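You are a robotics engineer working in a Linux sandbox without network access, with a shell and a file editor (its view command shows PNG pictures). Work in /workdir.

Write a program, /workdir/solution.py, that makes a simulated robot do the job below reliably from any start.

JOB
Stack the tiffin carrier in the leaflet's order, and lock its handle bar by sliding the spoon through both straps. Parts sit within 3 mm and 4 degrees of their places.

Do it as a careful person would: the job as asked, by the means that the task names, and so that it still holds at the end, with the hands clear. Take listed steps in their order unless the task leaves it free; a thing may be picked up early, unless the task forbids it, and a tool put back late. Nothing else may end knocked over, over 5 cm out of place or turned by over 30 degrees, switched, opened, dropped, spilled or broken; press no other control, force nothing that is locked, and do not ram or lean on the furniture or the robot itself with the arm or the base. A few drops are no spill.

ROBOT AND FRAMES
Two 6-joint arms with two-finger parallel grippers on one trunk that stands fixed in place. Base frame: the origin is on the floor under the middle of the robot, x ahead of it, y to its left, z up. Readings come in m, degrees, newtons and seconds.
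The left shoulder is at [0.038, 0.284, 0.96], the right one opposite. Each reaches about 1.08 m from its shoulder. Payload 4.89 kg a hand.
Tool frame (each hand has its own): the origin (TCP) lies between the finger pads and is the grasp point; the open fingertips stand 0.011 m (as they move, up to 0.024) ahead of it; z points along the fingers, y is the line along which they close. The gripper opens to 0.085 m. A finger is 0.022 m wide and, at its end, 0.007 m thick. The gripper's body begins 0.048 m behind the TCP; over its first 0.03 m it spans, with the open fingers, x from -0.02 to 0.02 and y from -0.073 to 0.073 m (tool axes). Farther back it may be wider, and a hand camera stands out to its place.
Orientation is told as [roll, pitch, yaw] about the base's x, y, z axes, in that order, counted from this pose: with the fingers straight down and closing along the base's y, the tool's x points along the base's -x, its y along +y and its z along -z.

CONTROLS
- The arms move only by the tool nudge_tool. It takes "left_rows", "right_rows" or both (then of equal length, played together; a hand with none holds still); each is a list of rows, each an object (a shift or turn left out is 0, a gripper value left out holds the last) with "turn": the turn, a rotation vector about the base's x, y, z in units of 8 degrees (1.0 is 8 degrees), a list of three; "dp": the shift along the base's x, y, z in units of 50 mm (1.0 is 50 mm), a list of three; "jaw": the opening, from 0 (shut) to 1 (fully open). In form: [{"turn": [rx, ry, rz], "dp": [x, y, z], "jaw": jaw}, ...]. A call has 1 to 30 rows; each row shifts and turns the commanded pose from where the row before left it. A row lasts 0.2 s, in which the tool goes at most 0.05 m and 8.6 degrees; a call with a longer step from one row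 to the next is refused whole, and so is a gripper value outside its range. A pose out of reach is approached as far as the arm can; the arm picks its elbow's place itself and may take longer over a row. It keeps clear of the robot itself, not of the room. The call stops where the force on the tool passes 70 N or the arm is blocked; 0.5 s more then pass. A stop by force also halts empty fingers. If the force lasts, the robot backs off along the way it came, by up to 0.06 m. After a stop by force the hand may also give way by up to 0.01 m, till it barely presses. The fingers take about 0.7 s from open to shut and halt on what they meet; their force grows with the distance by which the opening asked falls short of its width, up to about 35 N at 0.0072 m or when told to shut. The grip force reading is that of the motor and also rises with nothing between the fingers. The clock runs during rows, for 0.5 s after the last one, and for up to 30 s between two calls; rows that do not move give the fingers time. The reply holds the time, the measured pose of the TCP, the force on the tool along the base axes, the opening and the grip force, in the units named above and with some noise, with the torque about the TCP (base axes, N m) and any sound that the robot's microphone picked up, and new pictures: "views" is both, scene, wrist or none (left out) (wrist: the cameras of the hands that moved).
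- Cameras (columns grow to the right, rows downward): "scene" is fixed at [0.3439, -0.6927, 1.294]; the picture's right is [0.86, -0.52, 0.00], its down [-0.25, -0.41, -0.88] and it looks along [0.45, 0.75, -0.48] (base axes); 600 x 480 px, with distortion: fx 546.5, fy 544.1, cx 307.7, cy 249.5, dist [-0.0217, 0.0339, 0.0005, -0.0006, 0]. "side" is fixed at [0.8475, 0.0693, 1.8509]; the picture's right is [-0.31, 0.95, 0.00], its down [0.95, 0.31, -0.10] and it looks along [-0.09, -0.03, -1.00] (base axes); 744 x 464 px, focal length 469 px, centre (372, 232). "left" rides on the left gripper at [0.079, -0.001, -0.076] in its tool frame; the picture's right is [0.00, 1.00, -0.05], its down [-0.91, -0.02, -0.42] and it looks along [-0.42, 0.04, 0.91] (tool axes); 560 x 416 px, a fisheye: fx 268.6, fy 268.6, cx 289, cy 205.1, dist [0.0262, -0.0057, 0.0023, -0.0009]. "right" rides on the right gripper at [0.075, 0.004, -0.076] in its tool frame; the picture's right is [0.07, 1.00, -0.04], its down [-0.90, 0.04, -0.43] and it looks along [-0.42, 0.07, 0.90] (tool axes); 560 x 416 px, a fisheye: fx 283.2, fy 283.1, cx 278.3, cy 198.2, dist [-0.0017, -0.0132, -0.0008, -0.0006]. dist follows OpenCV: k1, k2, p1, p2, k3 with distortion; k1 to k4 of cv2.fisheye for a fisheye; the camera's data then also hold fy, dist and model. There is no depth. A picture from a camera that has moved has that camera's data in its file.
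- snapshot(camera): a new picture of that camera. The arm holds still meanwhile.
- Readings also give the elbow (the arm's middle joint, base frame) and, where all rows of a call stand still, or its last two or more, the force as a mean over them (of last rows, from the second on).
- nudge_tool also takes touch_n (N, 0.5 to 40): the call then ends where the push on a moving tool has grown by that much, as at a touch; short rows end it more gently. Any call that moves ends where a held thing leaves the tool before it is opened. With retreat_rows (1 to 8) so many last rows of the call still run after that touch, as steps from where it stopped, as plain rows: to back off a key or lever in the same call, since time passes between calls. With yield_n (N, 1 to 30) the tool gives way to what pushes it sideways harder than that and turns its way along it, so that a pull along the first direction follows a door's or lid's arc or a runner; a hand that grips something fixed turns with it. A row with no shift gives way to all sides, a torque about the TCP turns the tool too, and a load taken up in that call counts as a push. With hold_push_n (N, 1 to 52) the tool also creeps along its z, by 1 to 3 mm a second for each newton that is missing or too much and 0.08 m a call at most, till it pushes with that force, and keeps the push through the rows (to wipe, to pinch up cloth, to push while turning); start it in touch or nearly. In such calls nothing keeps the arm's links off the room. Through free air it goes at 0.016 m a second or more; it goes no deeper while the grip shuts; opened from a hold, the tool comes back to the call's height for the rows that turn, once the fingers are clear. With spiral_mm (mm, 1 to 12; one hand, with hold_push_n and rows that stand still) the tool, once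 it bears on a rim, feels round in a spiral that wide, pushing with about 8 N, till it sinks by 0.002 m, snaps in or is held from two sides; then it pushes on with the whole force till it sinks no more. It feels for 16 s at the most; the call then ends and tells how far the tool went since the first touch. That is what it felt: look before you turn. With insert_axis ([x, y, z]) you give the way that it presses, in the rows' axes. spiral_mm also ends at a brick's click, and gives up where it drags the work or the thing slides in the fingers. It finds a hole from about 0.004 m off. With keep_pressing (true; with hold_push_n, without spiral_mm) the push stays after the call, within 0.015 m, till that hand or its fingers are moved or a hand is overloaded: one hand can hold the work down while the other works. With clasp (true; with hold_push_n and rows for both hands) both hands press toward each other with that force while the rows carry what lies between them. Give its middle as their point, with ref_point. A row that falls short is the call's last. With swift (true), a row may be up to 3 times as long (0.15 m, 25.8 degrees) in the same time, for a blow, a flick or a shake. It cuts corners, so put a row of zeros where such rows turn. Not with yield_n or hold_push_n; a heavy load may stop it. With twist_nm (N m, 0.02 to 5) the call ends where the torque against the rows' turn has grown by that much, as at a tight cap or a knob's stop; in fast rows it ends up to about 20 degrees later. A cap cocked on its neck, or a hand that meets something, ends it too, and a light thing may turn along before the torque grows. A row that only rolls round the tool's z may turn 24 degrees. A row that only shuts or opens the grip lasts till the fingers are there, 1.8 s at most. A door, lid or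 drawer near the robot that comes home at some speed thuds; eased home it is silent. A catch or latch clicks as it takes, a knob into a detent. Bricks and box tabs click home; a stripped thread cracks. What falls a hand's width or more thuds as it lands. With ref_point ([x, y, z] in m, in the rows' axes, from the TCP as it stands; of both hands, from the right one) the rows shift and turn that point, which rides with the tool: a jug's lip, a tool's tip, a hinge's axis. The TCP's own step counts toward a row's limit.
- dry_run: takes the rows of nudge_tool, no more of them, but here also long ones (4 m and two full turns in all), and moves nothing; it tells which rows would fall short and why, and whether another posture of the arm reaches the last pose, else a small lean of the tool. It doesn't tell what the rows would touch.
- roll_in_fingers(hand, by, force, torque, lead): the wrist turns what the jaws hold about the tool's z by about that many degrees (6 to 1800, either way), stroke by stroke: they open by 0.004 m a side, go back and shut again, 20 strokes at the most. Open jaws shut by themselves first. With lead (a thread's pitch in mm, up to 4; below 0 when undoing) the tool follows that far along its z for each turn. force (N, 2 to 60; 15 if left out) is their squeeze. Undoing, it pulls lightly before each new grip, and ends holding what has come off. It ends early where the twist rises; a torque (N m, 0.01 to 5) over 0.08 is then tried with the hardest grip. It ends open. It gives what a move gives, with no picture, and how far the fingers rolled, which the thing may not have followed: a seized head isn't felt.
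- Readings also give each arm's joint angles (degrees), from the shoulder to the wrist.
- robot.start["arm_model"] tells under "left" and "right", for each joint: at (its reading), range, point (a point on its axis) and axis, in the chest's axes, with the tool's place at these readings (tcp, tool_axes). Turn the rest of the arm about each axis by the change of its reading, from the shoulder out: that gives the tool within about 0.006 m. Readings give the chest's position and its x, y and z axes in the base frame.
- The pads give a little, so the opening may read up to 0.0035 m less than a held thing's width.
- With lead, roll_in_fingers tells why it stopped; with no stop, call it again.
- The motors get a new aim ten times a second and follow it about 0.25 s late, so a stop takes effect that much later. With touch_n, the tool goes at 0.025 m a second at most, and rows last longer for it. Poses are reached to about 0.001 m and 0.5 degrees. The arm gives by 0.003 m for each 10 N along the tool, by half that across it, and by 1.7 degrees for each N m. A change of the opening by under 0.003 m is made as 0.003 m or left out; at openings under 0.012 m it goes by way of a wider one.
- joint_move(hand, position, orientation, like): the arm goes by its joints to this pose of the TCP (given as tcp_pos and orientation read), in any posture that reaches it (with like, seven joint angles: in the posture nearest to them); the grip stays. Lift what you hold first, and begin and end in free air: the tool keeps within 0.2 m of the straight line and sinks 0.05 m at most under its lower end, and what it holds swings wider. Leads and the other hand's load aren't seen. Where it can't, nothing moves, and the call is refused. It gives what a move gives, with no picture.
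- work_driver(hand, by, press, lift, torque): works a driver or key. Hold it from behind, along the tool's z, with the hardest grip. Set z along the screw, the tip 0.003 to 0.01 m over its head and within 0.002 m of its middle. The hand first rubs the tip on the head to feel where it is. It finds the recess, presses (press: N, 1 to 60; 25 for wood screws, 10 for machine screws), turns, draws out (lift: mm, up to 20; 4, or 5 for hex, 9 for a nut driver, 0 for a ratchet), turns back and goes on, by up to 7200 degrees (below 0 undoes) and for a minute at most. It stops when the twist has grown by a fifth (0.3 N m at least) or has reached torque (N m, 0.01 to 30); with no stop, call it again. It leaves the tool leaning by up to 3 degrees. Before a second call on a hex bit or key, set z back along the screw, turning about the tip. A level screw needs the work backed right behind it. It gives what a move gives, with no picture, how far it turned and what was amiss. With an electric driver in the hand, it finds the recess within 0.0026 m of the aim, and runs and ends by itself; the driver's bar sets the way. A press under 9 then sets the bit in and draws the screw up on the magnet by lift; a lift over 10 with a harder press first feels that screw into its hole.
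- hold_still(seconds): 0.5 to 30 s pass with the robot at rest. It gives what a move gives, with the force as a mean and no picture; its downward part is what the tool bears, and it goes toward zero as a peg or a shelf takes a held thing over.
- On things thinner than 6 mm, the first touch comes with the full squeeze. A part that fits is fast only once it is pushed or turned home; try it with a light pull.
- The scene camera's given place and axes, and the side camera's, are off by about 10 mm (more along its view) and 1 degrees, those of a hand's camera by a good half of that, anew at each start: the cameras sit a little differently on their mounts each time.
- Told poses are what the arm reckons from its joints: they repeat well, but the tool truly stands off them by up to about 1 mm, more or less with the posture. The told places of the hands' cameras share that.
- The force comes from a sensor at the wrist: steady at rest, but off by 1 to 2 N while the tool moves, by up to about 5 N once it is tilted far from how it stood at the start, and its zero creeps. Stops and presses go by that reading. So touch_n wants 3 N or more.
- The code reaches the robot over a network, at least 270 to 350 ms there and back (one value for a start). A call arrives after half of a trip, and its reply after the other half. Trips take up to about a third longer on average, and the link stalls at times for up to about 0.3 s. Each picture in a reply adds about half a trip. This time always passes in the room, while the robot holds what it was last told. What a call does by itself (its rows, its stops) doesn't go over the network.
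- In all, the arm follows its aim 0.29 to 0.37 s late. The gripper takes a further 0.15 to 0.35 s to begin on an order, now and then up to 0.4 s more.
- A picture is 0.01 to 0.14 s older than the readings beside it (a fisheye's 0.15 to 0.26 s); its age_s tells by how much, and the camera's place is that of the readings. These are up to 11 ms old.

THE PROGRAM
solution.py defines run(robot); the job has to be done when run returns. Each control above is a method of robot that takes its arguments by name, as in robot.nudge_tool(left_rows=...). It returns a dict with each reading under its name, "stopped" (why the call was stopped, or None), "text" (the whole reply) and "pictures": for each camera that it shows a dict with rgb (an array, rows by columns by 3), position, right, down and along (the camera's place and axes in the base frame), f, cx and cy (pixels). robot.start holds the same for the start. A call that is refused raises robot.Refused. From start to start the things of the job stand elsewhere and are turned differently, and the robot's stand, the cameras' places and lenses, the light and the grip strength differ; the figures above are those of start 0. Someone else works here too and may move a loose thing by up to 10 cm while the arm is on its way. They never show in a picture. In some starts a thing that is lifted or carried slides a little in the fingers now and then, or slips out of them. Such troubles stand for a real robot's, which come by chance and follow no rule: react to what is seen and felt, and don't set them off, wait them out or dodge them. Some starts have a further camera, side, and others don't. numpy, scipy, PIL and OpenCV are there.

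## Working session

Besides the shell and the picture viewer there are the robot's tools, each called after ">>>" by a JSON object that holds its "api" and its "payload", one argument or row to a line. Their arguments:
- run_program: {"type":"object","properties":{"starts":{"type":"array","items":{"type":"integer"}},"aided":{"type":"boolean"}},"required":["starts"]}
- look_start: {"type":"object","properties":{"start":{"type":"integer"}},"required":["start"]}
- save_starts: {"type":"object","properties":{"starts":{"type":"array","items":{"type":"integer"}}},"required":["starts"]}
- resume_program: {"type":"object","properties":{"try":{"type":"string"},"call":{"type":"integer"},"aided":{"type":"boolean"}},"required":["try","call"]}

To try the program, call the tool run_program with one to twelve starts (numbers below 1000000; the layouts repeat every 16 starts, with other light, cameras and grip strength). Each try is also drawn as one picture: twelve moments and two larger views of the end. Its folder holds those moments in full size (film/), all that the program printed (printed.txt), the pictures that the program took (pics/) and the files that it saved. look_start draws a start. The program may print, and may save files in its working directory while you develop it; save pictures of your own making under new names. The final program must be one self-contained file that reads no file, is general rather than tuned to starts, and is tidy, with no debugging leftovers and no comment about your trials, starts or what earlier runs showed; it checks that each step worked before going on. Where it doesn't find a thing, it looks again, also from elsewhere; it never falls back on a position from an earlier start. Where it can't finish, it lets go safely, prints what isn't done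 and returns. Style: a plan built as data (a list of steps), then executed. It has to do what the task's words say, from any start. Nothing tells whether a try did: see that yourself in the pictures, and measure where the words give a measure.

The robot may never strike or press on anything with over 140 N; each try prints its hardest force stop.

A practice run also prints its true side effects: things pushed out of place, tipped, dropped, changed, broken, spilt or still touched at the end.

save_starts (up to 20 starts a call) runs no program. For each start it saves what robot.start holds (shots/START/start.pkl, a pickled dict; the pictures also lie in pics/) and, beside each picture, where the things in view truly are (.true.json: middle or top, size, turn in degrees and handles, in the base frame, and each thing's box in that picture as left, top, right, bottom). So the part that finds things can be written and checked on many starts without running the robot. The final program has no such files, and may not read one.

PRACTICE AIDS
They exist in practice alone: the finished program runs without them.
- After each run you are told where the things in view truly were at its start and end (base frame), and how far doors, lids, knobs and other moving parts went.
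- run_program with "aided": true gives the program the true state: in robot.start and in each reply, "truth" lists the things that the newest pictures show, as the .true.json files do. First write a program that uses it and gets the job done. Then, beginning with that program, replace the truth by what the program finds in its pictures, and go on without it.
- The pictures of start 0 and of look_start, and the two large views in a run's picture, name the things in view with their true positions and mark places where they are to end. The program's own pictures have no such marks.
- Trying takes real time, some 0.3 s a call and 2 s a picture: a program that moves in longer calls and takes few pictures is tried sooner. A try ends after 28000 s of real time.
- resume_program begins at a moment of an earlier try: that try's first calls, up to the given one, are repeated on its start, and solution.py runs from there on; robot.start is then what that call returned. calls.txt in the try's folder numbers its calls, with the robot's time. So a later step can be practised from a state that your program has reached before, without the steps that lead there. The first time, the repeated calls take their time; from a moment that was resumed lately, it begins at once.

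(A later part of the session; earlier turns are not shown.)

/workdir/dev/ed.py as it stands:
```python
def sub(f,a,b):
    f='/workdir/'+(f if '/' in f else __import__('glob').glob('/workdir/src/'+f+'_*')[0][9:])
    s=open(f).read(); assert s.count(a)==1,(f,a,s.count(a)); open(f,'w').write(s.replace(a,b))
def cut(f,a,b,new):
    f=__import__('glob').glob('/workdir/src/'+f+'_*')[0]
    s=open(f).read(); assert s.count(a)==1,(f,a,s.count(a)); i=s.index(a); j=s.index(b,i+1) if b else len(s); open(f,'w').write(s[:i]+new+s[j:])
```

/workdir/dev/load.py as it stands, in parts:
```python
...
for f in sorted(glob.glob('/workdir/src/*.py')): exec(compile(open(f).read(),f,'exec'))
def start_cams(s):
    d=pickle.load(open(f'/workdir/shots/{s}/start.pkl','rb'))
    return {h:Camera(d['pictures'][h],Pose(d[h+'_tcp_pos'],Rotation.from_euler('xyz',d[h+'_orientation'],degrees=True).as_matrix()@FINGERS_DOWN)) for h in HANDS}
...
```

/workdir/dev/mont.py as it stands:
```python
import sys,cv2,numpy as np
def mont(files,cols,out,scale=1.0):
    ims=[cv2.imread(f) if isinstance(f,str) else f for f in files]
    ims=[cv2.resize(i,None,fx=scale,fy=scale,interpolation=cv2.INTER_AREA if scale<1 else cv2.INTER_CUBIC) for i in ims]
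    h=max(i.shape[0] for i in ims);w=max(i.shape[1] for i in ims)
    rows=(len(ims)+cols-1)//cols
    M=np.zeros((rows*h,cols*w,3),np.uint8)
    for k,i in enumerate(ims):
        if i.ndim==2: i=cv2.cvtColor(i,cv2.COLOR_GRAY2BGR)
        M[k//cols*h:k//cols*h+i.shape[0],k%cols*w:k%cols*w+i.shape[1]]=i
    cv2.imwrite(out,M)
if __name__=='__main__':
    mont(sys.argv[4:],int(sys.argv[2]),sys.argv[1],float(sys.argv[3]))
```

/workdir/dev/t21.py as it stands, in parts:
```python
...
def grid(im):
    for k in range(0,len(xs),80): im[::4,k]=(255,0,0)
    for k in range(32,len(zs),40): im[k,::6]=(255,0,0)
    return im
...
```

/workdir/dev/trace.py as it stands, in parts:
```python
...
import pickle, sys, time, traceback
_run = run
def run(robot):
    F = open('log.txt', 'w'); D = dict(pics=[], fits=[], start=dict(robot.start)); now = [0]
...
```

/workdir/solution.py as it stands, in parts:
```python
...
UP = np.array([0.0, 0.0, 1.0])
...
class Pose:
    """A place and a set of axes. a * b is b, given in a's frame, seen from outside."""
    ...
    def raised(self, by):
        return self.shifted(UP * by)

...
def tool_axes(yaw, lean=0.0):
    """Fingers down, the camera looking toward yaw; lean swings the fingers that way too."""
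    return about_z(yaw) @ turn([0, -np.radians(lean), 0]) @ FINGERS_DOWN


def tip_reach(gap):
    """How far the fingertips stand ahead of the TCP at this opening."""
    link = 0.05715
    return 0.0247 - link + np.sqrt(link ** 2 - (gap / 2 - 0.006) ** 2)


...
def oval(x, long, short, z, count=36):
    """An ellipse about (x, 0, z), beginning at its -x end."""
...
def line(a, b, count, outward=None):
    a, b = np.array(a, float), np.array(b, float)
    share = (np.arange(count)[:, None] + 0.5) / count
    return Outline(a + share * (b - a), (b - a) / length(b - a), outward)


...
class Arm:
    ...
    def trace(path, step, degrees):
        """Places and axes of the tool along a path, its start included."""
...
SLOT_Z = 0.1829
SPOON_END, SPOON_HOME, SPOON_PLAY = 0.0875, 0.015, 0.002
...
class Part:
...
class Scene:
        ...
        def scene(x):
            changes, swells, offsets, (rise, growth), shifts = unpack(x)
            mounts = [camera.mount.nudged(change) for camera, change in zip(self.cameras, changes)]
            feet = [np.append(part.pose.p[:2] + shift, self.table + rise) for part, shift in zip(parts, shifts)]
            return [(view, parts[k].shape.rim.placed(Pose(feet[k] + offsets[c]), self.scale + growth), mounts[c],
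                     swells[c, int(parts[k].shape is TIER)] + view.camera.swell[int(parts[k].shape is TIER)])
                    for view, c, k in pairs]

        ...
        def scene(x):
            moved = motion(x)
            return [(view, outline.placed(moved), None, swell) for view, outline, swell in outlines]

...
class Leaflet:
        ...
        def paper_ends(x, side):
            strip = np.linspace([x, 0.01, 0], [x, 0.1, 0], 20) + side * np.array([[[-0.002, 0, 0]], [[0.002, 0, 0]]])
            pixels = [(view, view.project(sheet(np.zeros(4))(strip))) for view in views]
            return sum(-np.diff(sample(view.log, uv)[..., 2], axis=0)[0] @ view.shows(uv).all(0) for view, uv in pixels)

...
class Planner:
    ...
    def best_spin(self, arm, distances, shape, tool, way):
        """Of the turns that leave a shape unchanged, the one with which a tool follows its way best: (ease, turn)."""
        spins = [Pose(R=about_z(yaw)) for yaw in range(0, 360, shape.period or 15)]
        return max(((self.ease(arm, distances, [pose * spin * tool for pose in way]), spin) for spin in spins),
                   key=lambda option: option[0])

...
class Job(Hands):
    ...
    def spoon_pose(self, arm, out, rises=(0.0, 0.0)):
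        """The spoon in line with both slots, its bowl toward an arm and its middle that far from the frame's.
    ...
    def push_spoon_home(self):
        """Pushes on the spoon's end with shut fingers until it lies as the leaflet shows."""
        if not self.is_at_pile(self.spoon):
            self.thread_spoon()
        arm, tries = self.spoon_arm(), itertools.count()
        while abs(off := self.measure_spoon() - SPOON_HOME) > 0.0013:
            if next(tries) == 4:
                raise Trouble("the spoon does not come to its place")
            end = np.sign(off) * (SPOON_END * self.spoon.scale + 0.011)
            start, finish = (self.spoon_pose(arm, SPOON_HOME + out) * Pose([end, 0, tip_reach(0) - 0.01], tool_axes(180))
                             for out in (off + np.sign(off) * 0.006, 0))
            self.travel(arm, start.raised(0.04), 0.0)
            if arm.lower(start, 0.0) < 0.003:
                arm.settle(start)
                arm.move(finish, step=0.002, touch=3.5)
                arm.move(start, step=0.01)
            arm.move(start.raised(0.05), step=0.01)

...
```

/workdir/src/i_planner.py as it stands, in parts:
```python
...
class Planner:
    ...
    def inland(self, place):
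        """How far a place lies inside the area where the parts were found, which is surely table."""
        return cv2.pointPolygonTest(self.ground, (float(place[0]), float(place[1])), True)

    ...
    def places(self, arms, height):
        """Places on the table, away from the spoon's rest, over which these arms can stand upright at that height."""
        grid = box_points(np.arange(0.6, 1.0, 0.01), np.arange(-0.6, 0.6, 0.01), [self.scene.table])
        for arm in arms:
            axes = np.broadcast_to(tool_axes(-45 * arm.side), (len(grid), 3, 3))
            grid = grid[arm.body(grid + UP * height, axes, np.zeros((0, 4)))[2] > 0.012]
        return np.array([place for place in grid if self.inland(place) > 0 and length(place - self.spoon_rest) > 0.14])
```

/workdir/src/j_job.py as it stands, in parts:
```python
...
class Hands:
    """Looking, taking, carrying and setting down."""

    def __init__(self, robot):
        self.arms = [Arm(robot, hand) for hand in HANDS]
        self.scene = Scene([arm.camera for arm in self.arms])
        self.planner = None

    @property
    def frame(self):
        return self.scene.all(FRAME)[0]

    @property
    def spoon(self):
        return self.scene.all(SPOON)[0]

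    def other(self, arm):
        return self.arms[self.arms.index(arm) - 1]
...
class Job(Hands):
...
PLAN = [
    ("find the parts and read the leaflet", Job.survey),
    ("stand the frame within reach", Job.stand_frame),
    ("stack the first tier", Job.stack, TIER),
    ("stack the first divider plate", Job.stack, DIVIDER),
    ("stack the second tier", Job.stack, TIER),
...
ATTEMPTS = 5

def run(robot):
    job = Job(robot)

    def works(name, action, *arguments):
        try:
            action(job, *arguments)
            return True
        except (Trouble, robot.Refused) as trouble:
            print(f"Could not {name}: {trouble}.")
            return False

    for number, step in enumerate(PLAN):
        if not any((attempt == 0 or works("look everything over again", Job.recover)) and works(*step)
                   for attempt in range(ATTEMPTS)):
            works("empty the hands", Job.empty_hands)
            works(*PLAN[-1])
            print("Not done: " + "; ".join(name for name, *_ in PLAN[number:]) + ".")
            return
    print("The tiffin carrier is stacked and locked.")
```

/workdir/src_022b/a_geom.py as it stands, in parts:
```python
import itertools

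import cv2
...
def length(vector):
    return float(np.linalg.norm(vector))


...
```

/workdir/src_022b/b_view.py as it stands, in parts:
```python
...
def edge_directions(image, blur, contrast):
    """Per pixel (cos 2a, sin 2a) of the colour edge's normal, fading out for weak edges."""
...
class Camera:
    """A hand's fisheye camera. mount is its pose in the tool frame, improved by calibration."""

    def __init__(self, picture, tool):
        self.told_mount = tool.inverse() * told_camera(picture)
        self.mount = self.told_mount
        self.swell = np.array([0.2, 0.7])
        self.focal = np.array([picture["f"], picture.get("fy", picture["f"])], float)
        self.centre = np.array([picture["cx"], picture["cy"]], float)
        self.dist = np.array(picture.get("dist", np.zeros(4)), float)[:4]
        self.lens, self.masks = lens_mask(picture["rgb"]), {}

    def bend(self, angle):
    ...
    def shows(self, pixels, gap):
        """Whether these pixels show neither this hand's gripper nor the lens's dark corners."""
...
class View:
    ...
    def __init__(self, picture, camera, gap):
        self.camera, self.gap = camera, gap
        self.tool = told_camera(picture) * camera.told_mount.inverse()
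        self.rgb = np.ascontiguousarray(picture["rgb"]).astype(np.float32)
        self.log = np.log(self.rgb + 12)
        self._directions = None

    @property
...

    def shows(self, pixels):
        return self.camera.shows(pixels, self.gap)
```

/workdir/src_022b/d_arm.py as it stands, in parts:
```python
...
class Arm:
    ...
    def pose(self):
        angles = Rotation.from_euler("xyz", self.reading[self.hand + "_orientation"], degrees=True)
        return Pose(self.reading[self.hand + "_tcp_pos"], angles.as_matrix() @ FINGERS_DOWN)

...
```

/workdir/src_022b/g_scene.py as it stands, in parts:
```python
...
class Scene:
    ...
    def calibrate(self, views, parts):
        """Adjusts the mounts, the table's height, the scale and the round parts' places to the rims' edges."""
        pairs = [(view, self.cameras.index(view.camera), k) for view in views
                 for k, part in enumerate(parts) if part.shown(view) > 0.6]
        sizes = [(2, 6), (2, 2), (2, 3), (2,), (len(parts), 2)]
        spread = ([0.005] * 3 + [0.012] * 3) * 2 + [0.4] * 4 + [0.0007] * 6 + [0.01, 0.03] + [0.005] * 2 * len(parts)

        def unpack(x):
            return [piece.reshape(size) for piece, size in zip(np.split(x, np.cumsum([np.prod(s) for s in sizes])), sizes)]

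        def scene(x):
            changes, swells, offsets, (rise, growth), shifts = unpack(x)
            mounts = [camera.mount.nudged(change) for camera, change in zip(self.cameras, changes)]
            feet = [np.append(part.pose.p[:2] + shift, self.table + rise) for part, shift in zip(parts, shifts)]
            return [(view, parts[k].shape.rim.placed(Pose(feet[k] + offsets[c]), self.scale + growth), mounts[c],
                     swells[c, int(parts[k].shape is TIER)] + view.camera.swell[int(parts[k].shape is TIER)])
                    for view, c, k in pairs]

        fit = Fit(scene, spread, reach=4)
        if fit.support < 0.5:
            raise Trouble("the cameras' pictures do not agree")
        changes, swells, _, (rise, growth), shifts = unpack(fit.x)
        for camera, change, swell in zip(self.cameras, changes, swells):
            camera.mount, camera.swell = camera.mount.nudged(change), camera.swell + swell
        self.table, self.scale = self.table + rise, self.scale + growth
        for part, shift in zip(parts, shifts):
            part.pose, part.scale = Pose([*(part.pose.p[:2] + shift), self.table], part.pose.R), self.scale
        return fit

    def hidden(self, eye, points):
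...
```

```bash
cd /workdir/dev && python - <<'E'
from ed import *
sub('a','import itertools\n','''"""Stacks a tiffin carrier in its leaflet's order and locks the handle bar with the spoon.

The two hand cameras find the parts by their rims and read the order of the tiers from the leaflet.
Each part is measured where it lies, in the fingers and in its seat, and is lowered by touch.
The steps are listed in PLAN, at the end. After a step that fails, the table is looked over anew.
"""

import functools
import itertools
''')
sub('b','''        self._directions = None\n''','')
cut('b','''    @property
    def directions(self):''','    def shows(self, pixels):\n        return self.camera','''    @functools.cached_property
    def directions(self):
        return edge_directions(self.log, 1.0, 0.04)

''')
sub('b','''"""A hand's fisheye camera. mount is its pose in the tool frame, improved by calibration."""''','''"""A hand's fisheye camera. mount is its pose in the tool frame, improved by calibration.

    swell: by how many pixels the edges of flat parts, and those of tiers, seem to stand out.
    """''')
sub('g','''part.pose.R), self.scale
        return fit
''','''part.pose.R), self.scale
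''')
sub('i','''        return np.array([place for place in grid if self.inland(place) > 0 and length(place - self.spoon_rest) > 0.14])''',
'''        return grid[[self.inland(place) > 0 and length(place - self.spoon_rest) > 0.14 for place in grid]]''')
cut('j','def run(robot):','','''def run(robot):
    job = Job(robot)

    def works(name, action, *arguments):
        try:
            action(job, *arguments)
            return True
        except (Trouble, robot.Refused, ValueError) as trouble:
            print(f"Could not {name}: {trouble}.")
            return False

    def gets_done(step):
        return any((attempt == 0 or works("look everything over again", Job.recover)) and works(*step)
                   for attempt in range(ATTEMPTS))

    undone = list(itertools.dropwhile(gets_done, PLAN))
    if undone:
        works("empty the hands", Job.empty_hands)
        if works(*undone[-1]):
            undone.pop()
    if undone:
        print("Not done: " + "; ".join(name for name, *_ in undone) + ".")
    else:
        print("The tiffin carrier is stacked and locked.")
''')
E
cd .. && cat src/*.py > /tmp/s.py && awk 'length>120{print FILENAME": "FNR": "length": "$0}' src/*.py; python -m pyflakes /tmp/s.py 2>&1 | head; python - <<'E'
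import re,ast,collections
s=open('/tmp/s.py').read(); t=ast.parse(s)
names=[n.name for n in ast.walk(t) if isinstance(n,(ast.FunctionDef,ast.ClassDef))]+re.findall(r'\b[A-Z][A-Z_]{2,}\b',s)
print([n for n in set(names) if len(re.findall(r'\b'+n+r'\b',s))<2])
E
```

```text
src/e_parts.py: 30: 128:         edges += [line(top + half - crest, top + half + crest, 8, out), line(top - crest - half, top - crest + half, 4, -front)]
src/e_parts.py: 70: 124:                                 (-0.0805, -0.0045), (0.049, -0.0045)], 0.0015) + oval(0.0692, 0.0183, 0.0138, 0.0015)[3:-2],
src/g_scene.py: 72: 123:             return {camera: camera.told_mount.nudged(x[6 * k:6 * k + 6] * spread) for k, camera in enumerate(self.cameras)}
src/g_scene.py: 94: 126:         return [Part(shape, Pose(foot), self.scale) for shape, foot in zip(shapes, feet) if abs(foot[2] - self.table) < 0.004]
src/g_scene.py: 104: 123:             return [piece.reshape(size) for piece, size in zip(np.split(x, np.cumsum([np.prod(s) for s in sizes])), sizes)]
src/g_scene.py: 181: 123:             for part, again in zip(old, min(itertools.permutations(new), key=lambda row: sum(map(Part.unlike, old, row)))):
src/g_scene.py: 196: 122:         outlines = [(view, outline[~self.hidden(view.eye.p, outline.points)], swell) for view, outline, swell in outlines]
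src/h_leaflet.py: 19: 121:         fits = [self.fitted(views, Pose(place + UP * z, about_z(tries[k][0])), tries[k][1]) for _, place, k in found[:3]]
src/h_leaflet.py: 34: 125:         left, right = (max(side * self.HALF_WIDTH * scale + np.arange(-0.05, 0.05, 0.002), key=lambda x: paper_ends(x, side))
src/i_planner.py: 30: 123:         solids = [solid for part in self.scene.parts if part is not load and part not in ignore for solid in part.solids()]
src/i_planner.py: 109: 121:                 take, taking = self.best_spin(arm, distances, part.shape, grip.tool, [part.pose.raised(rise), part.pose])
src/j_job.py: 72: 124:                 Pose(part.pose(UP * (part.shape.height + rise)) - heading(yaw * arm.side) * 0.03, tool_axes(yaw * arm.side))
src/j_job.py: 150: 127:         """Poses for a part on free places, first those in an arm's easy reach. The spoon's bowl is best turned to that arm."""
src/j_job.py: 283: 124:         """Leads the load into its seat. If it meets something, it goes back, is measured again and comes a little aside."""
src/j_job.py: 355: 124:         return frame * Pose(UP * (SLOT_Z * self.scene.scale + np.mean(rises)), slope) * Pose([out * self.scene.scale, 0, 0])
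src/j_job.py: 460: 121:             start, finish = (self.spoon_pose(arm, SPOON_HOME + out) * Pose([end, 0, tip_reach(0) - 0.01], tool_axes(180))
python3.13: No module named pyflakes
['INTER_LINEAR', '__call__', 'tilt', '__mul__', 'TCP', '__getitem__', 'BORDER_CONSTANT', '__add__']
```

```bash
cd /workdir/dev && python - <<'E'
from ed import *
sub('a','''
    @property
    def tilt(self):
        return float(np.degrees(np.arccos(np.clip(self.R[2, 2], -1, 1))))
''','')
T='Pose.tilt = property(lambda self: float(np.degrees(np.arccos(np.clip(self.R[2, 2], -1, 1)))))\n'
sub('dev/trace.py','_run = run\n',T+'_run = run\n'); sub('dev/load.py','def start_cams',T+'def start_cams')
sub('e','''8, out), line(top - crest - half''','''8, out),
                  line(top - crest - half''')
sub('e','''(0.049, -0.0045)], 0.0015) + oval(''','''(0.049, -0.0045)], 0.0015)
              + oval(''')
sub('g','''* spread) for k, camera in''','''* spread)
                    for k, camera in''')
sub('g','''in zip(shapes, feet) if abs''','''in zip(shapes, feet)
                if abs''')
sub('g','''            return [piece.reshape(size) for piece, size in zip(np.split(x, np.cumsum([np.prod(s) for s in sizes])), sizes)]''',
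'''            pieces = np.split(x, np.cumsum([np.prod(size) for size in sizes]))
            return [piece.reshape(size) for piece, size in zip(pieces, sizes)]''')
sub('g','''            for part, again in zip(old, min(itertools.permutations(new), key=lambda row: sum(map(Part.unlike, old, row)))):''',
'''            paired = min(itertools.permutations(new), key=lambda row: sum(map(Part.unlike, old, row)))
            for part, again in zip(old, paired):''')
sub('g','''swell) for view, outline, swell in outlines]
        outlines = [item''','''swell)
                    for view, outline, swell in outlines]
        outlines = [item''')
sub('h','''tries[k][1]) for _, place''','''tries[k][1])
                for _, place''')
sub('h','''        left, right = (max(side * self.HALF_WIDTH * scale + np.arange(-0.05, 0.05, 0.002), key=lambda x: paper_ends(x, side))
                       for side in (-1, 1))''','''        left, right = (max(side * self.HALF_WIDTH * scale + np.arange(-0.05, 0.05, 0.002),
                           key=lambda x: paper_ends(x, side)) for side in (-1, 1))''')
sub('i','''not in ignore for solid in''','''not in ignore
                  for solid in''')
sub('i','''                take, taking = self.best_spin(arm, distances, part.shape, grip.tool, [part.pose.raised(rise), part.pose])''',
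'''                way_down = [part.pose.raised(rise), part.pose]
                take, taking = self.best_spin(arm, distances, part.shape, grip.tool, way_down)''')
sub('j','''* 0.03, tool_axes(yaw * arm.side))''','''* 0.03,
                     tool_axes(yaw * arm.side))''')
sub('j','''Poses for a part on free places, first those in an arm's easy reach. The spoon's bowl is best turned to that arm.''',
'''Poses for a part on free places, first those in an arm's easy reach, with the spoon's bowl toward it.''')
sub('j','''If it meets something, it goes back, is measured again and comes a little aside.''','''If it meets something, it is measured again and comes a little aside.''')
sub('j','''        return frame * Pose(UP * (SLOT_Z * self.scene.scale + np.mean(rises)), slope) * Pose([out * self.scene.scale, 0, 0])''',
'''        slots = frame * Pose(UP * (SLOT_Z * self.scene.scale + np.mean(rises)), slope)
        return slots * Pose([out * self.scene.scale, 0, 0])''')
sub('j','''            end = np.sign(off) * (SPOON_END * self.spoon.scale + 0.011)
            start, finish = (self.spoon_pose(arm, SPOON_HOME + out) * Pose([end, 0, tip_reach(0) - 0.01], tool_axes(180))
                             for out in (off + np.sign(off) * 0.006, 0))''',
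'''            end = np.sign(off) * (SPOON_END * self.spoon.scale + 0.011)
            at_end = Pose([end, 0, tip_reach(0) - 0.01], tool_axes(180))
            start, finish = (self.spoon_pose(arm, SPOON_HOME + out) * at_end for out in (off + np.sign(off) * 0.006, 0))''')
E
cd .. && awk 'length>120{print FILENAME": "FNR": "length}' src/*.py; cat src/*.py > solution.py; wc solution.py; python -c "import solution"; cd dev; OMP_NUM_THREADS=1 python kin.py '[13]'
```

```text
 1716  9457 82918 solution.py
13 [0.78 0.03] fLe tL^ dL^ tR^ dR16 dR^ tL^ dL^ tR^ sR^ lR^ hL^ sR^ | 200 calls 431 s cpu 24
```

>>> {"api": "run_program", "payload": {
  "starts": [1009,1010,1011,1013,1014,1016,1017,1018,1020,1021,1022,1023]
}}

```text
start 1009: the program ran to its end; ended at 826 s after 371 calls; force stops 0; side effects: none; picture: runs/024_start1009/film.png
truly, at the start (base frame, m): tiffin carrier frame middle [0.821, 0.096, 0.847], turned -94.0 degrees; tomato rice tier middle [0.702, -0.045, 0.77], turned 3.0 degrees; divider plate middle [0.849, 0.237, 0.753], turned -101.0 degrees; lemon rice tier middle [0.664, 0.314, 0.77], turned -165.0 degrees; divider plate middle [0.89, 0.359, 0.753], turned -164.0 degrees; green beans tier middle [0.664, 0.086, 0.77], turned -130.0 degrees; divider plate middle [0.839, -0.051, 0.753], turned -12.0 degrees; curd rice tier middle [0.634, -0.214, 0.77], turned 42.0 degrees; tiffin carrier lid middle [0.837, -0.198, 0.76], turned -91.0 degrees; handle bar middle [0.847, 0.509, 0.765], turned 171.0 degrees; locking spoon middle [0.819, -0.322, 0.772], turned 157.0 degrees; wooden spoon rest middle [0.821, -0.323, 0.759], turned 157.0 degrees
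truly, at the end (base frame, m): tiffin carrier frame middle [0.76, 0.051, 0.847], turned -90.0 degrees; tomato rice tier middle [0.76, 0.051, 0.773], turned 47.0 degrees; divider plate middle [0.76, 0.05, 0.829], turned -131.0 degrees; lemon rice tier middle [0.761, 0.051, 0.811], turned 121.0 degrees; divider plate middle [0.761, 0.051, 0.867], turned 136.0 degrees; green beans tier middle [0.761, 0.051, 0.848], turned 172.0 degrees; divider plate middle [0.761, 0.051, 0.792], turned 18.0 degrees; curd rice tier middle [0.761, 0.051, 0.886], turned 86.0 degrees; tiffin carrier lid middle [0.761, 0.052, 0.913], turned -32.0 degrees; handle bar middle [0.761, 0.052, 0.943], turned 90.0 degrees; locking spoon middle [0.761, 0.036, 0.93], turned -91.0 degrees
Could not slide the spoon through both straps: too little of the spoon stands out of the fingers.
The tiffin carrier is stacked and locked.

start 1010: the program ran to its end; ended at 874 s after 373 calls; force stops 0; side effects: none; picture: runs/024_start1010/film.png
truly, at the start (base frame, m): tiffin carrier frame middle [0.85, 0.128, 0.839], turned 164.0 degrees; tomato rice tier middle [0.706, -0.027, 0.762], turned 14.0 degrees; divider plate middle [0.828, 0.265, 0.745], turned -161.0 degrees; lemon rice tier middle [0.639, 0.339, 0.762], turned -111.0 degrees; divider plate middle [0.815, 0.38, 0.745], turned -70.0 degrees; green beans tier middle [0.649, 0.164, 0.762], turned 25.0 degrees; divider plate middle [0.877, -0.063, 0.745], turned 179.0 degrees; curd rice tier middle [0.671, -0.165, 0.762], turned 90.0 degrees; tiffin carrier lid middle [0.929, -0.164, 0.752], turned 161.0 degrees; handle bar middle [0.748, 0.465, 0.757], turned -156.0 degrees; locking spoon middle [0.9, -0.31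, 0.762], turned -151.0 degrees; wooden spoon rest middle [0.901, -0.305, 0.751], turned -163.0 degrees
truly, at the end (base frame, m): tiffin carrier frame middle [0.742, 0.091, 0.839], turned 91.0 degrees; tomato rice tier middle [0.742, 0.091, 0.765], turned 28.0 degrees; divider plate middle [0.743, 0.091, 0.784], turned -175.0 degrees; lemon rice tier middle [0.742, 0.092, 0.803], turned 173.0 degrees; divider plate middle [0.742, 0.09, 0.859], turned -130.0 degrees; green beans tier middle [0.743, 0.091, 0.841], turned -35.0 degrees; divider plate middle [0.743, 0.091, 0.822], turned -119.0 degrees; curd rice tier middle [0.743, 0.091, 0.879], turned 136.0 degrees; tiffin carrier lid middle [0.742, 0.091, 0.906], turned -138.0 degrees; handle bar middle [0.742, 0.091, 0.935], turned 91.0 degrees; locking spoon middle [0.743, 0.076, 0.922], turned -89.0 degrees
Could not push the spoon home: the spoon does not come to its place.
The tiffin carrier is stacked and locked.

start 1011: the program ran to its end; ended at 751 s after 325 calls; force stops 0; side effects: none; picture: runs/024_start1011/film.png
truly, at the start (base frame, m): tiffin carrier frame middle [0.717, 0.094, 0.843], turned -90.0 degrees; tomato rice tier middle [0.743, 0.423, 0.767], turned -148.0 degrees; divider plate middle [0.885, 0.267, 0.75], turned 17.0 degrees; lemon rice tier middle [0.733, -0.126, 0.767], turned 172.0 degrees; divider plate middle [0.915, 0.385, 0.75], turned -86.0 degrees; green beans tier middle [0.695, 0.298, 0.767], turned 107.0 degrees; divider plate middle [0.887, -0.101, 0.75], turned -86.0 degrees; curd rice tier middle [0.878, 0.069, 0.767], turned 168.0 degrees; tiffin carrier lid middle [0.971, -0.228, 0.757], turned -99.0 degrees; handle bar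 middle [1.022, 0.508, 0.762], turned -60.0 degrees; locking spoon middle [0.812, -0.333, 0.767], turned 150.0 degrees
truly, at the end (base frame, m): tiffin carrier frame middle [0.717, 0.094, 0.843], turned -90.0 degrees; tomato rice tier middle [0.717, 0.094, 0.77], turned 107.0 degrees; divider plate middle [0.717, 0.093, 0.788], turned -14.0 degrees; lemon rice tier middle [0.718, 0.094, 0.807], turned -161.0 degrees; divider plate middle [0.717, 0.094, 0.864], turned -147.0 degrees; green beans tier middle [0.718, 0.094, 0.845], turned 30.0 degrees; divider plate middle [0.717, 0.094, 0.826], turned -56.0 degrees; curd rice tier middle [0.718, 0.094, 0.883], turned 92.0 degrees; tiffin carrier lid middle [0.717, 0.095, 0.911], turned -40.0 degrees; handle bar middle [0.718, 0.094, 0.94], turned -90.0 degrees; locking spoon middle [0.717, 0.078, 0.926], turned -91.0 degrees
Could not stack the second tier: the tier is not where it was.
The tiffin carrier is stacked and locked.

start 1013: the program ran to its end; ended at 683 s after 306 calls; force stops 0; side effects: none; picture: runs/024_start1013/film.png
truly, at the start (base frame, m): tiffin carrier frame middle [0.91, 0.048, 0.834], turned 166.0 degrees; tomato rice tier middle [0.661, -0.235, 0.755], turned -93.0 degrees; divider plate middle [0.879, 0.235, 0.737], turned -92.0 degrees; lemon rice tier middle [0.691, -0.12, 0.755], turned -75.0 degrees; divider plate middle [0.798, 0.404, 0.737], turned -93.0 degrees; green beans tier middle [0.716, 0.227, 0.755], turned 46.0 degrees; divider plate middle [0.894, -0.107, 0.737], turned -102.0 degrees; curd rice tier middle [0.766, 0.092, 0.755], turned 43.0 degrees; tiffin carrier lid middle [0.915, -0.273, 0.744], turned -104.0 degrees; handle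 bar middle [0.912, 0.553, 0.75], turned 138.0 degrees; locking spoon middle [0.792, -0.387, 0.756], turned -161.0 degrees; wooden spoon rest middle [0.793, -0.386, 0.743], turned -161.0 degrees
truly, at the end (base frame, m): tiffin carrier frame middle [0.781, -0.022, 0.834], turned 91.0 degrees; tomato rice tier middle [0.78, -0.022, 0.758], turned -48.0 degrees; divider plate middle [0.781, -0.023, 0.816], turned -122.0 degrees; lemon rice tier middle [0.781, -0.022, 0.797], turned -17.0 degrees; divider plate middle [0.781, -0.023, 0.855], turned -153.0 degrees; green beans tier middle [0.781, -0.022, 0.836], turned -29.0 degrees; divider plate middle [0.781, -0.022, 0.777], turned -86.0 degrees; curd rice tier middle [0.781, -0.022, 0.875], turned 59.0 degrees; tiffin carrier lid middle [0.781, -0.021, 0.903], turned -42.0 degrees; handle bar middle [0.781, -0.022, 0.934], turned 91.0 degrees; locking spoon middle [0.782, -0.038, 0.92], turned -88.0 degrees
The tiffin carrier is stacked and locked.

start 1014: the program ran to its end; ended at 769 s after 326 calls; force stops 0; side effects: none; picture: runs/024_start1014/film.png
truly, at the start (base frame, m): tiffin carrier frame middle [0.915, 0.117, 0.842], turned 174.0 degrees; tomato rice tier middle [0.805, -0.029, 0.765], turned -135.0 degrees; divider plate middle [0.721, 0.289, 0.748], turned -86.0 degrees; lemon rice tier middle [0.661, 0.113, 0.765], turned 87.0 degrees; divider plate middle [0.89, 0.346, 0.748], turned -122.0 degrees; green beans tier middle [0.821, -0.428, 0.765], turned 48.0 degrees; divider plate middle [0.927, -0.082, 0.748], turned -107.0 degrees; curd rice tier middle [0.651, 0.469, 0.765], turned -22.0 degrees; tiffin carrier lid middle [0.907, -0.199, 0.755],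 turned 118.0 degrees; handle bar middle [0.883, 0.463, 0.76], turned -2.0 degrees; locking spoon middle [0.725, -0.246, 0.764], turned -148.0 degrees; wooden spoon rest middle [0.732, -0.243, 0.753], turned -166.0 degrees
truly, at the end (base frame, m): tiffin carrier frame middle [0.691, -0.007, 0.842], turned 90.0 degrees; tomato rice tier middle [0.691, -0.007, 0.768], turned -122.0 degrees; divider plate middle [0.69, -0.008, 0.824], turned -116.0 degrees; lemon rice tier middle [0.69, -0.008, 0.806], turned 72.0 degrees; divider plate middle [0.691, -0.008, 0.862], turned 178.0 degrees; green beans tier middle [0.691, -0.007, 0.843], turned 138.0 degrees; divider plate middle [0.69, -0.008, 0.787], turned -108.0 degrees; curd rice tier middle [0.692, -0.007, 0.881], turned -95.0 degrees; tiffin carrier lid middle [0.692, -0.007, 0.908], turned 178.0 degrees; handle bar middle [0.691, -0.007, 0.938], turned -90.0 degrees; locking spoon middle [0.692, -0.022, 0.925], turned -90.0 degrees; wooden spoon rest middle [0.732, -0.243, 0.753], turned -166.0 degrees
The tiffin carrier is stacked and locked.

start 1016: the program ran to its end; ended at 801 s after 355 calls; force stops 0; side effects: none; picture: runs/024_start1016/film.png
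truly, at the start (base frame, m): tiffin carrier frame middle [0.803, 0.132, 0.85], turned -100.0 degrees; tomato rice tier middle [0.699, -0.191, 0.772], turned -144.0 degrees; divider plate middle [0.934, 0.306, 0.755], turned 18.0 degrees; lemon rice tier middle [0.942, 0.104, 0.772], turned 2.0 degrees; divider plate middle [0.952, 0.448, 0.755], turned -72.0 degrees; green beans tier middle [0.69, 0.031, 0.772], turned 156.0 degrees; divider plate middle [0.822, -0.048, 0.755], turned 80.0 degrees; curd rice tier middle [0.771, 0.273, 0.772], turned -106.0 degrees; tiffin carrier lid middle [0.982, -0.157, 0.762], turned 169.0 degrees; handle bar middle [0.748, 0.423, 0.767], turned 39.0 degrees; locking spoon middle [0.882, -0.31, 0.773], turned -175.0 degrees
truly, at the end (base frame, m): tiffin carrier frame middle [0.751, 0.07, 0.85], turned -90.0 degrees; tomato rice tier middle [0.75, 0.069, 0.775], turned -86.0 degrees; divider plate middle [0.751, 0.07, 0.832], turned -28.0 degrees; lemon rice tier middle [0.75, 0.07, 0.813], turned 2.0 degrees; divider plate middle [0.75, 0.069, 0.871], turned -132.0 degrees; green beans tier middle [0.75, 0.07, 0.852], turned 170.0 degrees; divider plate middle [0.75, 0.07, 0.794], turned 126.0 degrees; curd rice tier middle [0.751, 0.069, 0.89], turned -165.0 degrees; tiffin carrier lid middle [0.751, 0.07, 0.918], turned -116.0 degrees; handle bar middle [0.751, 0.07, 0.948], turned -90.0 degrees; locking spoon middle [0.75, 0.055, 0.935], turned -91.0 degrees
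Could not put the handle bar over the straps: the handle bar slipped out of the fingers.
The tiffin carrier is stacked and locked.

start 1017: the program ran to its end; ended at 876 s after 381 calls; force stops 0; side effects: none; picture: runs/024_start1017/film.png
truly, at the start (base frame, m): tiffin carrier frame middle [0.829, 0.059, 0.839], turned 53.0 degrees; tomato rice tier middle [0.696, 0.341, 0.763], turned 46.0 degrees; divider plate middle [0.857, 0.248, 0.747], turned -111.0 degrees; lemon rice tier middle [0.683, 0.039, 0.763], turned -68.0 degrees; divider plate middle [0.86, 0.434, 0.747], turned 44.0 degrees; green beans tier middle [0.681, 0.165, 0.763], turned -155.0 degrees; divider plate middle [0.849, -0.106, 0.747], turned 9.0 degrees; curd rice tier middle [0.704, -0.152, 0.763], turned 26.0 degrees; tiffin carrier lid middle [0.91, -0.238, 0.753], turned -70.0 degrees; handle bar middle [0.707, 0.449, 0.759], turned 30.0 degrees; locking spoon middle [0.9, -0.337, 0.764], turned -158.0 degrees
truly, at the end (base frame, m): tiffin carrier frame middle [0.79, 0.011, 0.839], turned 90.0 degrees; tomato rice tier middle [0.79, 0.012, 0.766], turned -15.0 degrees; divider plate middle [0.79, 0.011, 0.822], turned -140.0 degrees; lemon rice tier middle [0.79, 0.011, 0.803], turned -127.0 degrees; divider plate middle [0.79, 0.012, 0.859], turned -16.0 degrees; green beans tier middle [0.791, 0.011, 0.841], turned 146.0 degrees; divider plate middle [0.791, 0.012, 0.785], turned 55.0 degrees; curd rice tier middle [0.79, 0.012, 0.878], turned 74.0 degrees; tiffin carrier lid middle [0.79, 0.012, 0.905], turned -4.0 degrees; handle bar middle [0.79, 0.011, 0.934], turned -90.0 degrees; locking spoon middle [0.79, -0.004, 0.921], turned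 -89.0 degrees
Could not stack the fourth tier: the tier slipped out of the fingers.
Could not put on the lid: the lid slipped out of the fingers.
The tiffin carrier is stacked and locked.

start 1018: the program ran to its end; ended at 1051 s after 468 calls; force stops 0; side effects: none; picture: runs/024_start1018/film.png
truly, at the start (base frame, m): tiffin carrier frame middle [0.911, 0.044, 0.846], turned -146.0 degrees; tomato rice tier middle [0.699, -0.073, 0.767], turned 4.0 degrees; divider plate middle [0.857, 0.223, 0.749], turned -80.0 degrees; lemon rice tier middle [0.652, 0.253, 0.767], turned 176.0 degrees; divider plate middle [0.877, 0.415, 0.749], turned 175.0 degrees; green beans tier middle [0.684, 0.114, 0.767], turned -171.0 degrees; divider plate middle [0.853, -0.129, 0.749], turned -126.0 degrees; curd rice tier middle [0.685, -0.224, 0.767], turned -87.0 degrees; tiffin carrier lid middle [0.817, -0.279, 0.756], turned 84.0 degrees; handle bar middle [0.757, 0.498, 0.762], turned 91.0 degrees; locking spoon middle [0.885, -0.363, 0.767], turned -172.0 degrees
truly, at the end (base frame, m): tiffin carrier frame middle [0.79, 0.016, 0.846], turned -89.0 degrees; tomato rice tier middle [0.79, 0.016, 0.77], turned 65.0 degrees; divider plate middle [0.79, 0.015, 0.828], turned -110.0 degrees; lemon rice tier middle [0.79, 0.016, 0.809], turned 103.0 degrees; divider plate middle [0.79, 0.016, 0.867], turned 117.0 degrees; green beans tier middle [0.79, 0.016, 0.848], turned 130.0 degrees; divider plate middle [0.79, 0.016, 0.789], turned -96.0 degrees; curd rice tier middle [0.791, 0.017, 0.887], turned -27.0 degrees; tiffin carrier lid middle [0.79, 0.017, 0.915], turned 146.0 degrees; handle bar middle [0.791, 0.016, 0.946],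 turned -89.0 degrees; locking spoon middle [0.791, -0.02, 0.935], turned -88.0 degrees
Could not stack the second tier: the tier is not where it was.
Could not slide the spoon through both straps: the spoon slipped out of the fingers.
Could not slide the spoon through both straps: the spoon does not lie in the straps.
Could not slide the spoon through both straps: the spoon does not lie in the straps.
Could not slide the spoon through both straps: the spoon does not lie in the straps.
Could not slide the spoon through both straps: the spoon does not lie in the straps.
Not done: slide the spoon through both straps; push the spoon home.

start 1020: the program ran to its end; ended at 752 s after 344 calls; force stops 0; side effects: none; picture: runs/024_start1020/film.png
truly, at the start (base frame, m): tiffin carrier frame middle [0.849, -0.074, 0.835], turned -70.0 degrees; tomato rice tier middle [0.736, 0.039, 0.757], turned -19.0 degrees; divider plate middle [0.882, 0.063, 0.74], turned 53.0 degrees; lemon rice tier middle [0.703, -0.218, 0.757], turned 177.0 degrees; divider plate middle [0.92, 0.242, 0.74], turned -50.0 degrees; green beans tier middle [0.764, -0.383, 0.757], turned -13.0 degrees; divider plate middle [0.842, -0.207, 0.74], turned -115.0 degrees; curd rice tier middle [0.765, 0.215, 0.757], turned 67.0 degrees; tiffin carrier lid middle [0.917, -0.376, 0.747], turned -77.0 degrees; handle bar middle [0.737, 0.367, 0.752], turned 134.0 degrees; locking spoon middle [0.796, -0.516, 0.758], turned -158.0 degrees; wooden spoon rest middle [0.802, -0.515, 0.746], turned -175.0 degrees
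truly, at the end (base frame, m): tiffin carrier frame middle [0.74, -0.091, 0.835], turned -90.0 degrees; tomato rice tier middle [0.74, -0.091, 0.76], turned -17.0 degrees; divider plate middle [0.74, -0.092, 0.817], turned 36.0 degrees; lemon rice tier middle [0.74, -0.091, 0.798], turned -168.0 degrees; divider plate middle [0.74, -0.091, 0.856], turned -96.0 degrees; green beans tier middle [0.739, -0.091, 0.837], turned 77.0 degrees; divider plate middle [0.739, -0.091, 0.779], turned -83.0 degrees; curd rice tier middle [0.739, -0.091, 0.875], turned 6.0 degrees; tiffin carrier lid middle [0.74, -0.09, 0.903], turned -1.0 degrees; handle bar middle [0.74, -0.091, 0.933], turned 90.0 degrees; locking spoon middle [0.74, -0.105, 0.919], turned -90.0 degrees
Could not stand the frame within reach: the frame is not where it was.
The tiffin carrier is stacked and locked.

start 1021: the program ran to its end; ended at 781 s after 332 calls; force stops 0; side effects: none; picture: runs/024_start1021/film.png
truly, at the start (base frame, m): tiffin carrier frame middle [0.754, 0.057, 0.837], turned -17.0 degrees; tomato rice tier middle [0.751, 0.405, 0.762], turned 166.0 degrees; divider plate middle [0.92, 0.17, 0.746], turned 133.0 degrees; lemon rice tier middle [0.803, -0.093, 0.762], turned 121.0 degrees; divider plate middle [0.937, 0.441, 0.746], turned 7.0 degrees; green beans tier middle [0.715, 0.235, 0.762], turned -72.0 degrees; divider plate middle [0.953, -0.075, 0.746], turned 149.0 degrees; curd rice tier middle [0.801, -0.224, 0.762], turned 143.0 degrees; tiffin carrier lid middle [0.917, -0.247, 0.752], turned -60.0 degrees; handle bar middle [0.813, 0.535, 0.757], turned 17.0 degrees; locking spoon middle [0.908, -0.338, 0.764], turned 92.0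 degrees
truly, at the end (base frame, m): tiffin carrier frame middle [0.78, 0.032, 0.837], turned -90.0 degrees; tomato rice tier middle [0.779, 0.031, 0.765], turned 77.0 degrees; divider plate middle [0.78, 0.032, 0.783], turned 103.0 degrees; lemon rice tier middle [0.78, 0.031, 0.802], turned 106.0 degrees; divider plate middle [0.78, 0.031, 0.856], turned -53.0 degrees; green beans tier middle [0.779, 0.032, 0.838], turned -145.0 degrees; divider plate middle [0.78, 0.033, 0.82], turned 179.0 degrees; curd rice tier middle [0.78, 0.032, 0.875], turned -157.0 degrees; tiffin carrier lid middle [0.779, 0.033, 0.902], turned -14.0 degrees; handle bar middle [0.78, 0.032, 0.93], turned -90.0 degrees; locking spoon middle [0.781, 0.018, 0.918], turned -89.0 degrees
The tiffin carrier is stacked and locked.

start 1022: the program ran to its end; ended at 869 s after 400 calls; force stops 0; side effects: none; picture: runs/024_start1022/film.png
truly, at the start (base frame, m): tiffin carrier frame middle [0.736, 0.054, 0.834], turned -2.0 degrees; tomato rice tier middle [0.703, -0.281, 0.758], turned -12.0 degrees; divider plate middle [0.901, 0.195, 0.742], turned -139.0 degrees; lemon rice tier middle [0.667, 0.209, 0.758], turned -85.0 degrees; divider plate middle [0.902, 0.305, 0.742], turned -12.0 degrees; green beans tier middle [0.64, 0.326, 0.758], turned -153.0 degrees; divider plate middle [0.881, 0.004, 0.742], turned 161.0 degrees; curd rice tier middle [0.693, -0.148, 0.758], turned 101.0 degrees; tiffin carrier lid middle [0.847, -0.253, 0.748], turned -100.0 degrees; handle bar middle [0.659, 0.429, 0.754], turned 12.0 degrees; locking spoon middle [0.785, -0.397, 0.759], turned -143.0 degrees; wooden spoon rest middle [0.787, -0.395, 0.747],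 turned -143.0 degrees
truly, at the end (base frame, m): tiffin carrier frame middle [0.76, 0.06, 0.834], turned 91.0 degrees; tomato rice tier middle [0.759, 0.06, 0.761], turned 59.0 degrees; divider plate middle [0.761, 0.059, 0.817], turned -138.0 degrees; lemon rice tier middle [0.761, 0.059, 0.799], turned -143.0 degrees; divider plate middle [0.761, 0.059, 0.855], turned -56.0 degrees; green beans tier middle [0.761, 0.059, 0.836], turned 135.0 degrees; divider plate middle [0.76, 0.059, 0.78], turned 175.0 degrees; curd rice tier middle [0.761, 0.06, 0.874], turned 147.0 degrees; tiffin carrier lid middle [0.76, 0.06, 0.901], turned -37.0 degrees; handle bar middle [0.76, 0.06, 0.93], turned -88.0 degrees; locking spoon middle [0.761, 0.043, 0.917], turned -87.0 degrees
Could not stack the first tier: the tier is not where it was.
Could not put the handle bar over the straps: the handle bar slipped out of the fingers.
The tiffin carrier is stacked and locked.

start 1023: the program ran to its end; ended at 913 s after 405 calls; force stops 0; side effects: none; picture: runs/024_start1023/film.png
truly, at the start (base frame, m): tiffin carrier frame middle [0.854, -0.123, 0.84], turned 42.0 degrees; tomato rice tier middle [0.674, -0.065, 0.762], turned -88.0 degrees; divider plate middle [0.918, 0.072, 0.745], turned -86.0 degrees; lemon rice tier middle [0.676, -0.379, 0.762], turned 146.0 degrees; divider plate middle [0.837, 0.236, 0.745], turned -53.0 degrees; green beans tier middle [0.658, -0.2, 0.762], turned 90.0 degrees; divider plate middle [0.858, -0.257, 0.745], turned -114.0 degrees; curd rice tier middle [0.66, 0.096, 0.762], turned 0.0 degrees; tiffin carrier lid middle [0.867, -0.391, 0.751], turned -165.0 degrees; handle bar middle [0.715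, 0.31, 0.757], turned 159.0 degrees; locking spoon middle [0.811, -0.55, 0.763], turned -173.0 degrees; wooden spoon rest middle [0.813, -0.55, 0.751], turned -173.0 degrees
truly, at the end (base frame, m): tiffin carrier frame middle [0.799, 0.0, 0.84], turned 92.0 degrees; tomato rice tier middle [0.799, 0.0, 0.765], turned -27.0 degrees; divider plate middle [0.799, 0.0, 0.784], turned -157.0 degrees; lemon rice tier middle [0.8, 0.001, 0.803], turned -136.0 degrees; divider plate middle [0.8, 0.0, 0.822], turned -81.0 degrees; green beans tier middle [0.8, 0.001, 0.842], turned 151.0 degrees; divider plate middle [0.799, 0.001, 0.861], turned -68.0 degrees; curd rice tier middle [0.8, 0.0, 0.881], turned -44.0 degrees; tiffin carrier lid middle [0.799, 0.001, 0.909], turned -89.0 degrees; handle bar middle [0.8, 0.001, 0.939], turned 92.0 degrees; locking spoon middle [0.801, -0.015, 0.925], turned -87.0 degrees
Could not stand the frame within reach: the frame is not where it was.
Could not slide the spoon through both straps: too little of the spoon stands out of the fingers.
The tiffin carrier is stacked and locked.
```

```bash
cd /workdir && cp -r src src_024 && ls runs/024_start1018 runs/024_start1018/pics | head -30; ls runs/024_start1018/pics | wc -l; grep -n -i "left the tool" runs/024_start1018/calls.txt | cut -c1-250; sed -n 290,335p runs/024_start1018/calls.txt | cut -c1-200
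```

```text
runs/024_start1018:
calls.txt
film
film.png
pics
printed.txt
solution.py

runs/024_start1018/pics:
000_left.json
000_left.png
000_right.json
000_right.png
000_scene.json
000_scene.png
000_side.json
000_side.png
001_left.json
001_left.png
002_right.json
002_right.png
007_left.json
007_left.png
009_left.json
009_left.png
012_left.json
012_left.png
014_left.json
014_left.png
017_left.json
314
290 640.0 s nudge_tool
291 642.3 s nudge_tool
292 643.6 s nudge_tool
293 645.5 s nudge_tool
294 647.5 s nudge_tool
295 649.0 s nudge_tool
296 650.8 s nudge_tool
297 654.1 s nudge_tool
298 656.0 s nudge_tool
299 656.3 s snapshot
300 659.5 s nudge_tool
301 659.8 s snapshot
302 663.7 s nudge_tool
303 664.0 s snapshot
304 667.8 s nudge_tool
305 668.1 s snapshot
306 673.1 s nudge_tool
307 673.4 s snapshot
308 677.2 s nudge_tool
309 677.5 s snapshot
310 680.7 s nudge_tool
311 682.6 s nudge_tool
312 682.9 s snapshot
313 686.3 s nudge_tool
314 686.6 s snapshot
315 690.5 s nudge_tool
316 690.8 s snapshot
317 694.6 s nudge_tool
318 694.9 s snapshot
319 700.0 s nudge_tool
320 700.3 s snapshot
321 704.1 s nudge_tool
322 704.4 s snapshot
323 707.7 s nudge_tool
324 712.2 s nudge_tool
325 712.5 s snapshot
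326 722.4 s nudge_tool
327 725.9 s nudge_tool
328 726.2 s snapshot
329 730.1 s nudge_tool
330 730.4 s snapshot
331 731.9 s nudge_tool
332 736.8 s nudge_tool
333 738.5 s nudge_tool
334 740.0 s nudge_tool
335 742.3 s nudge_tool
```

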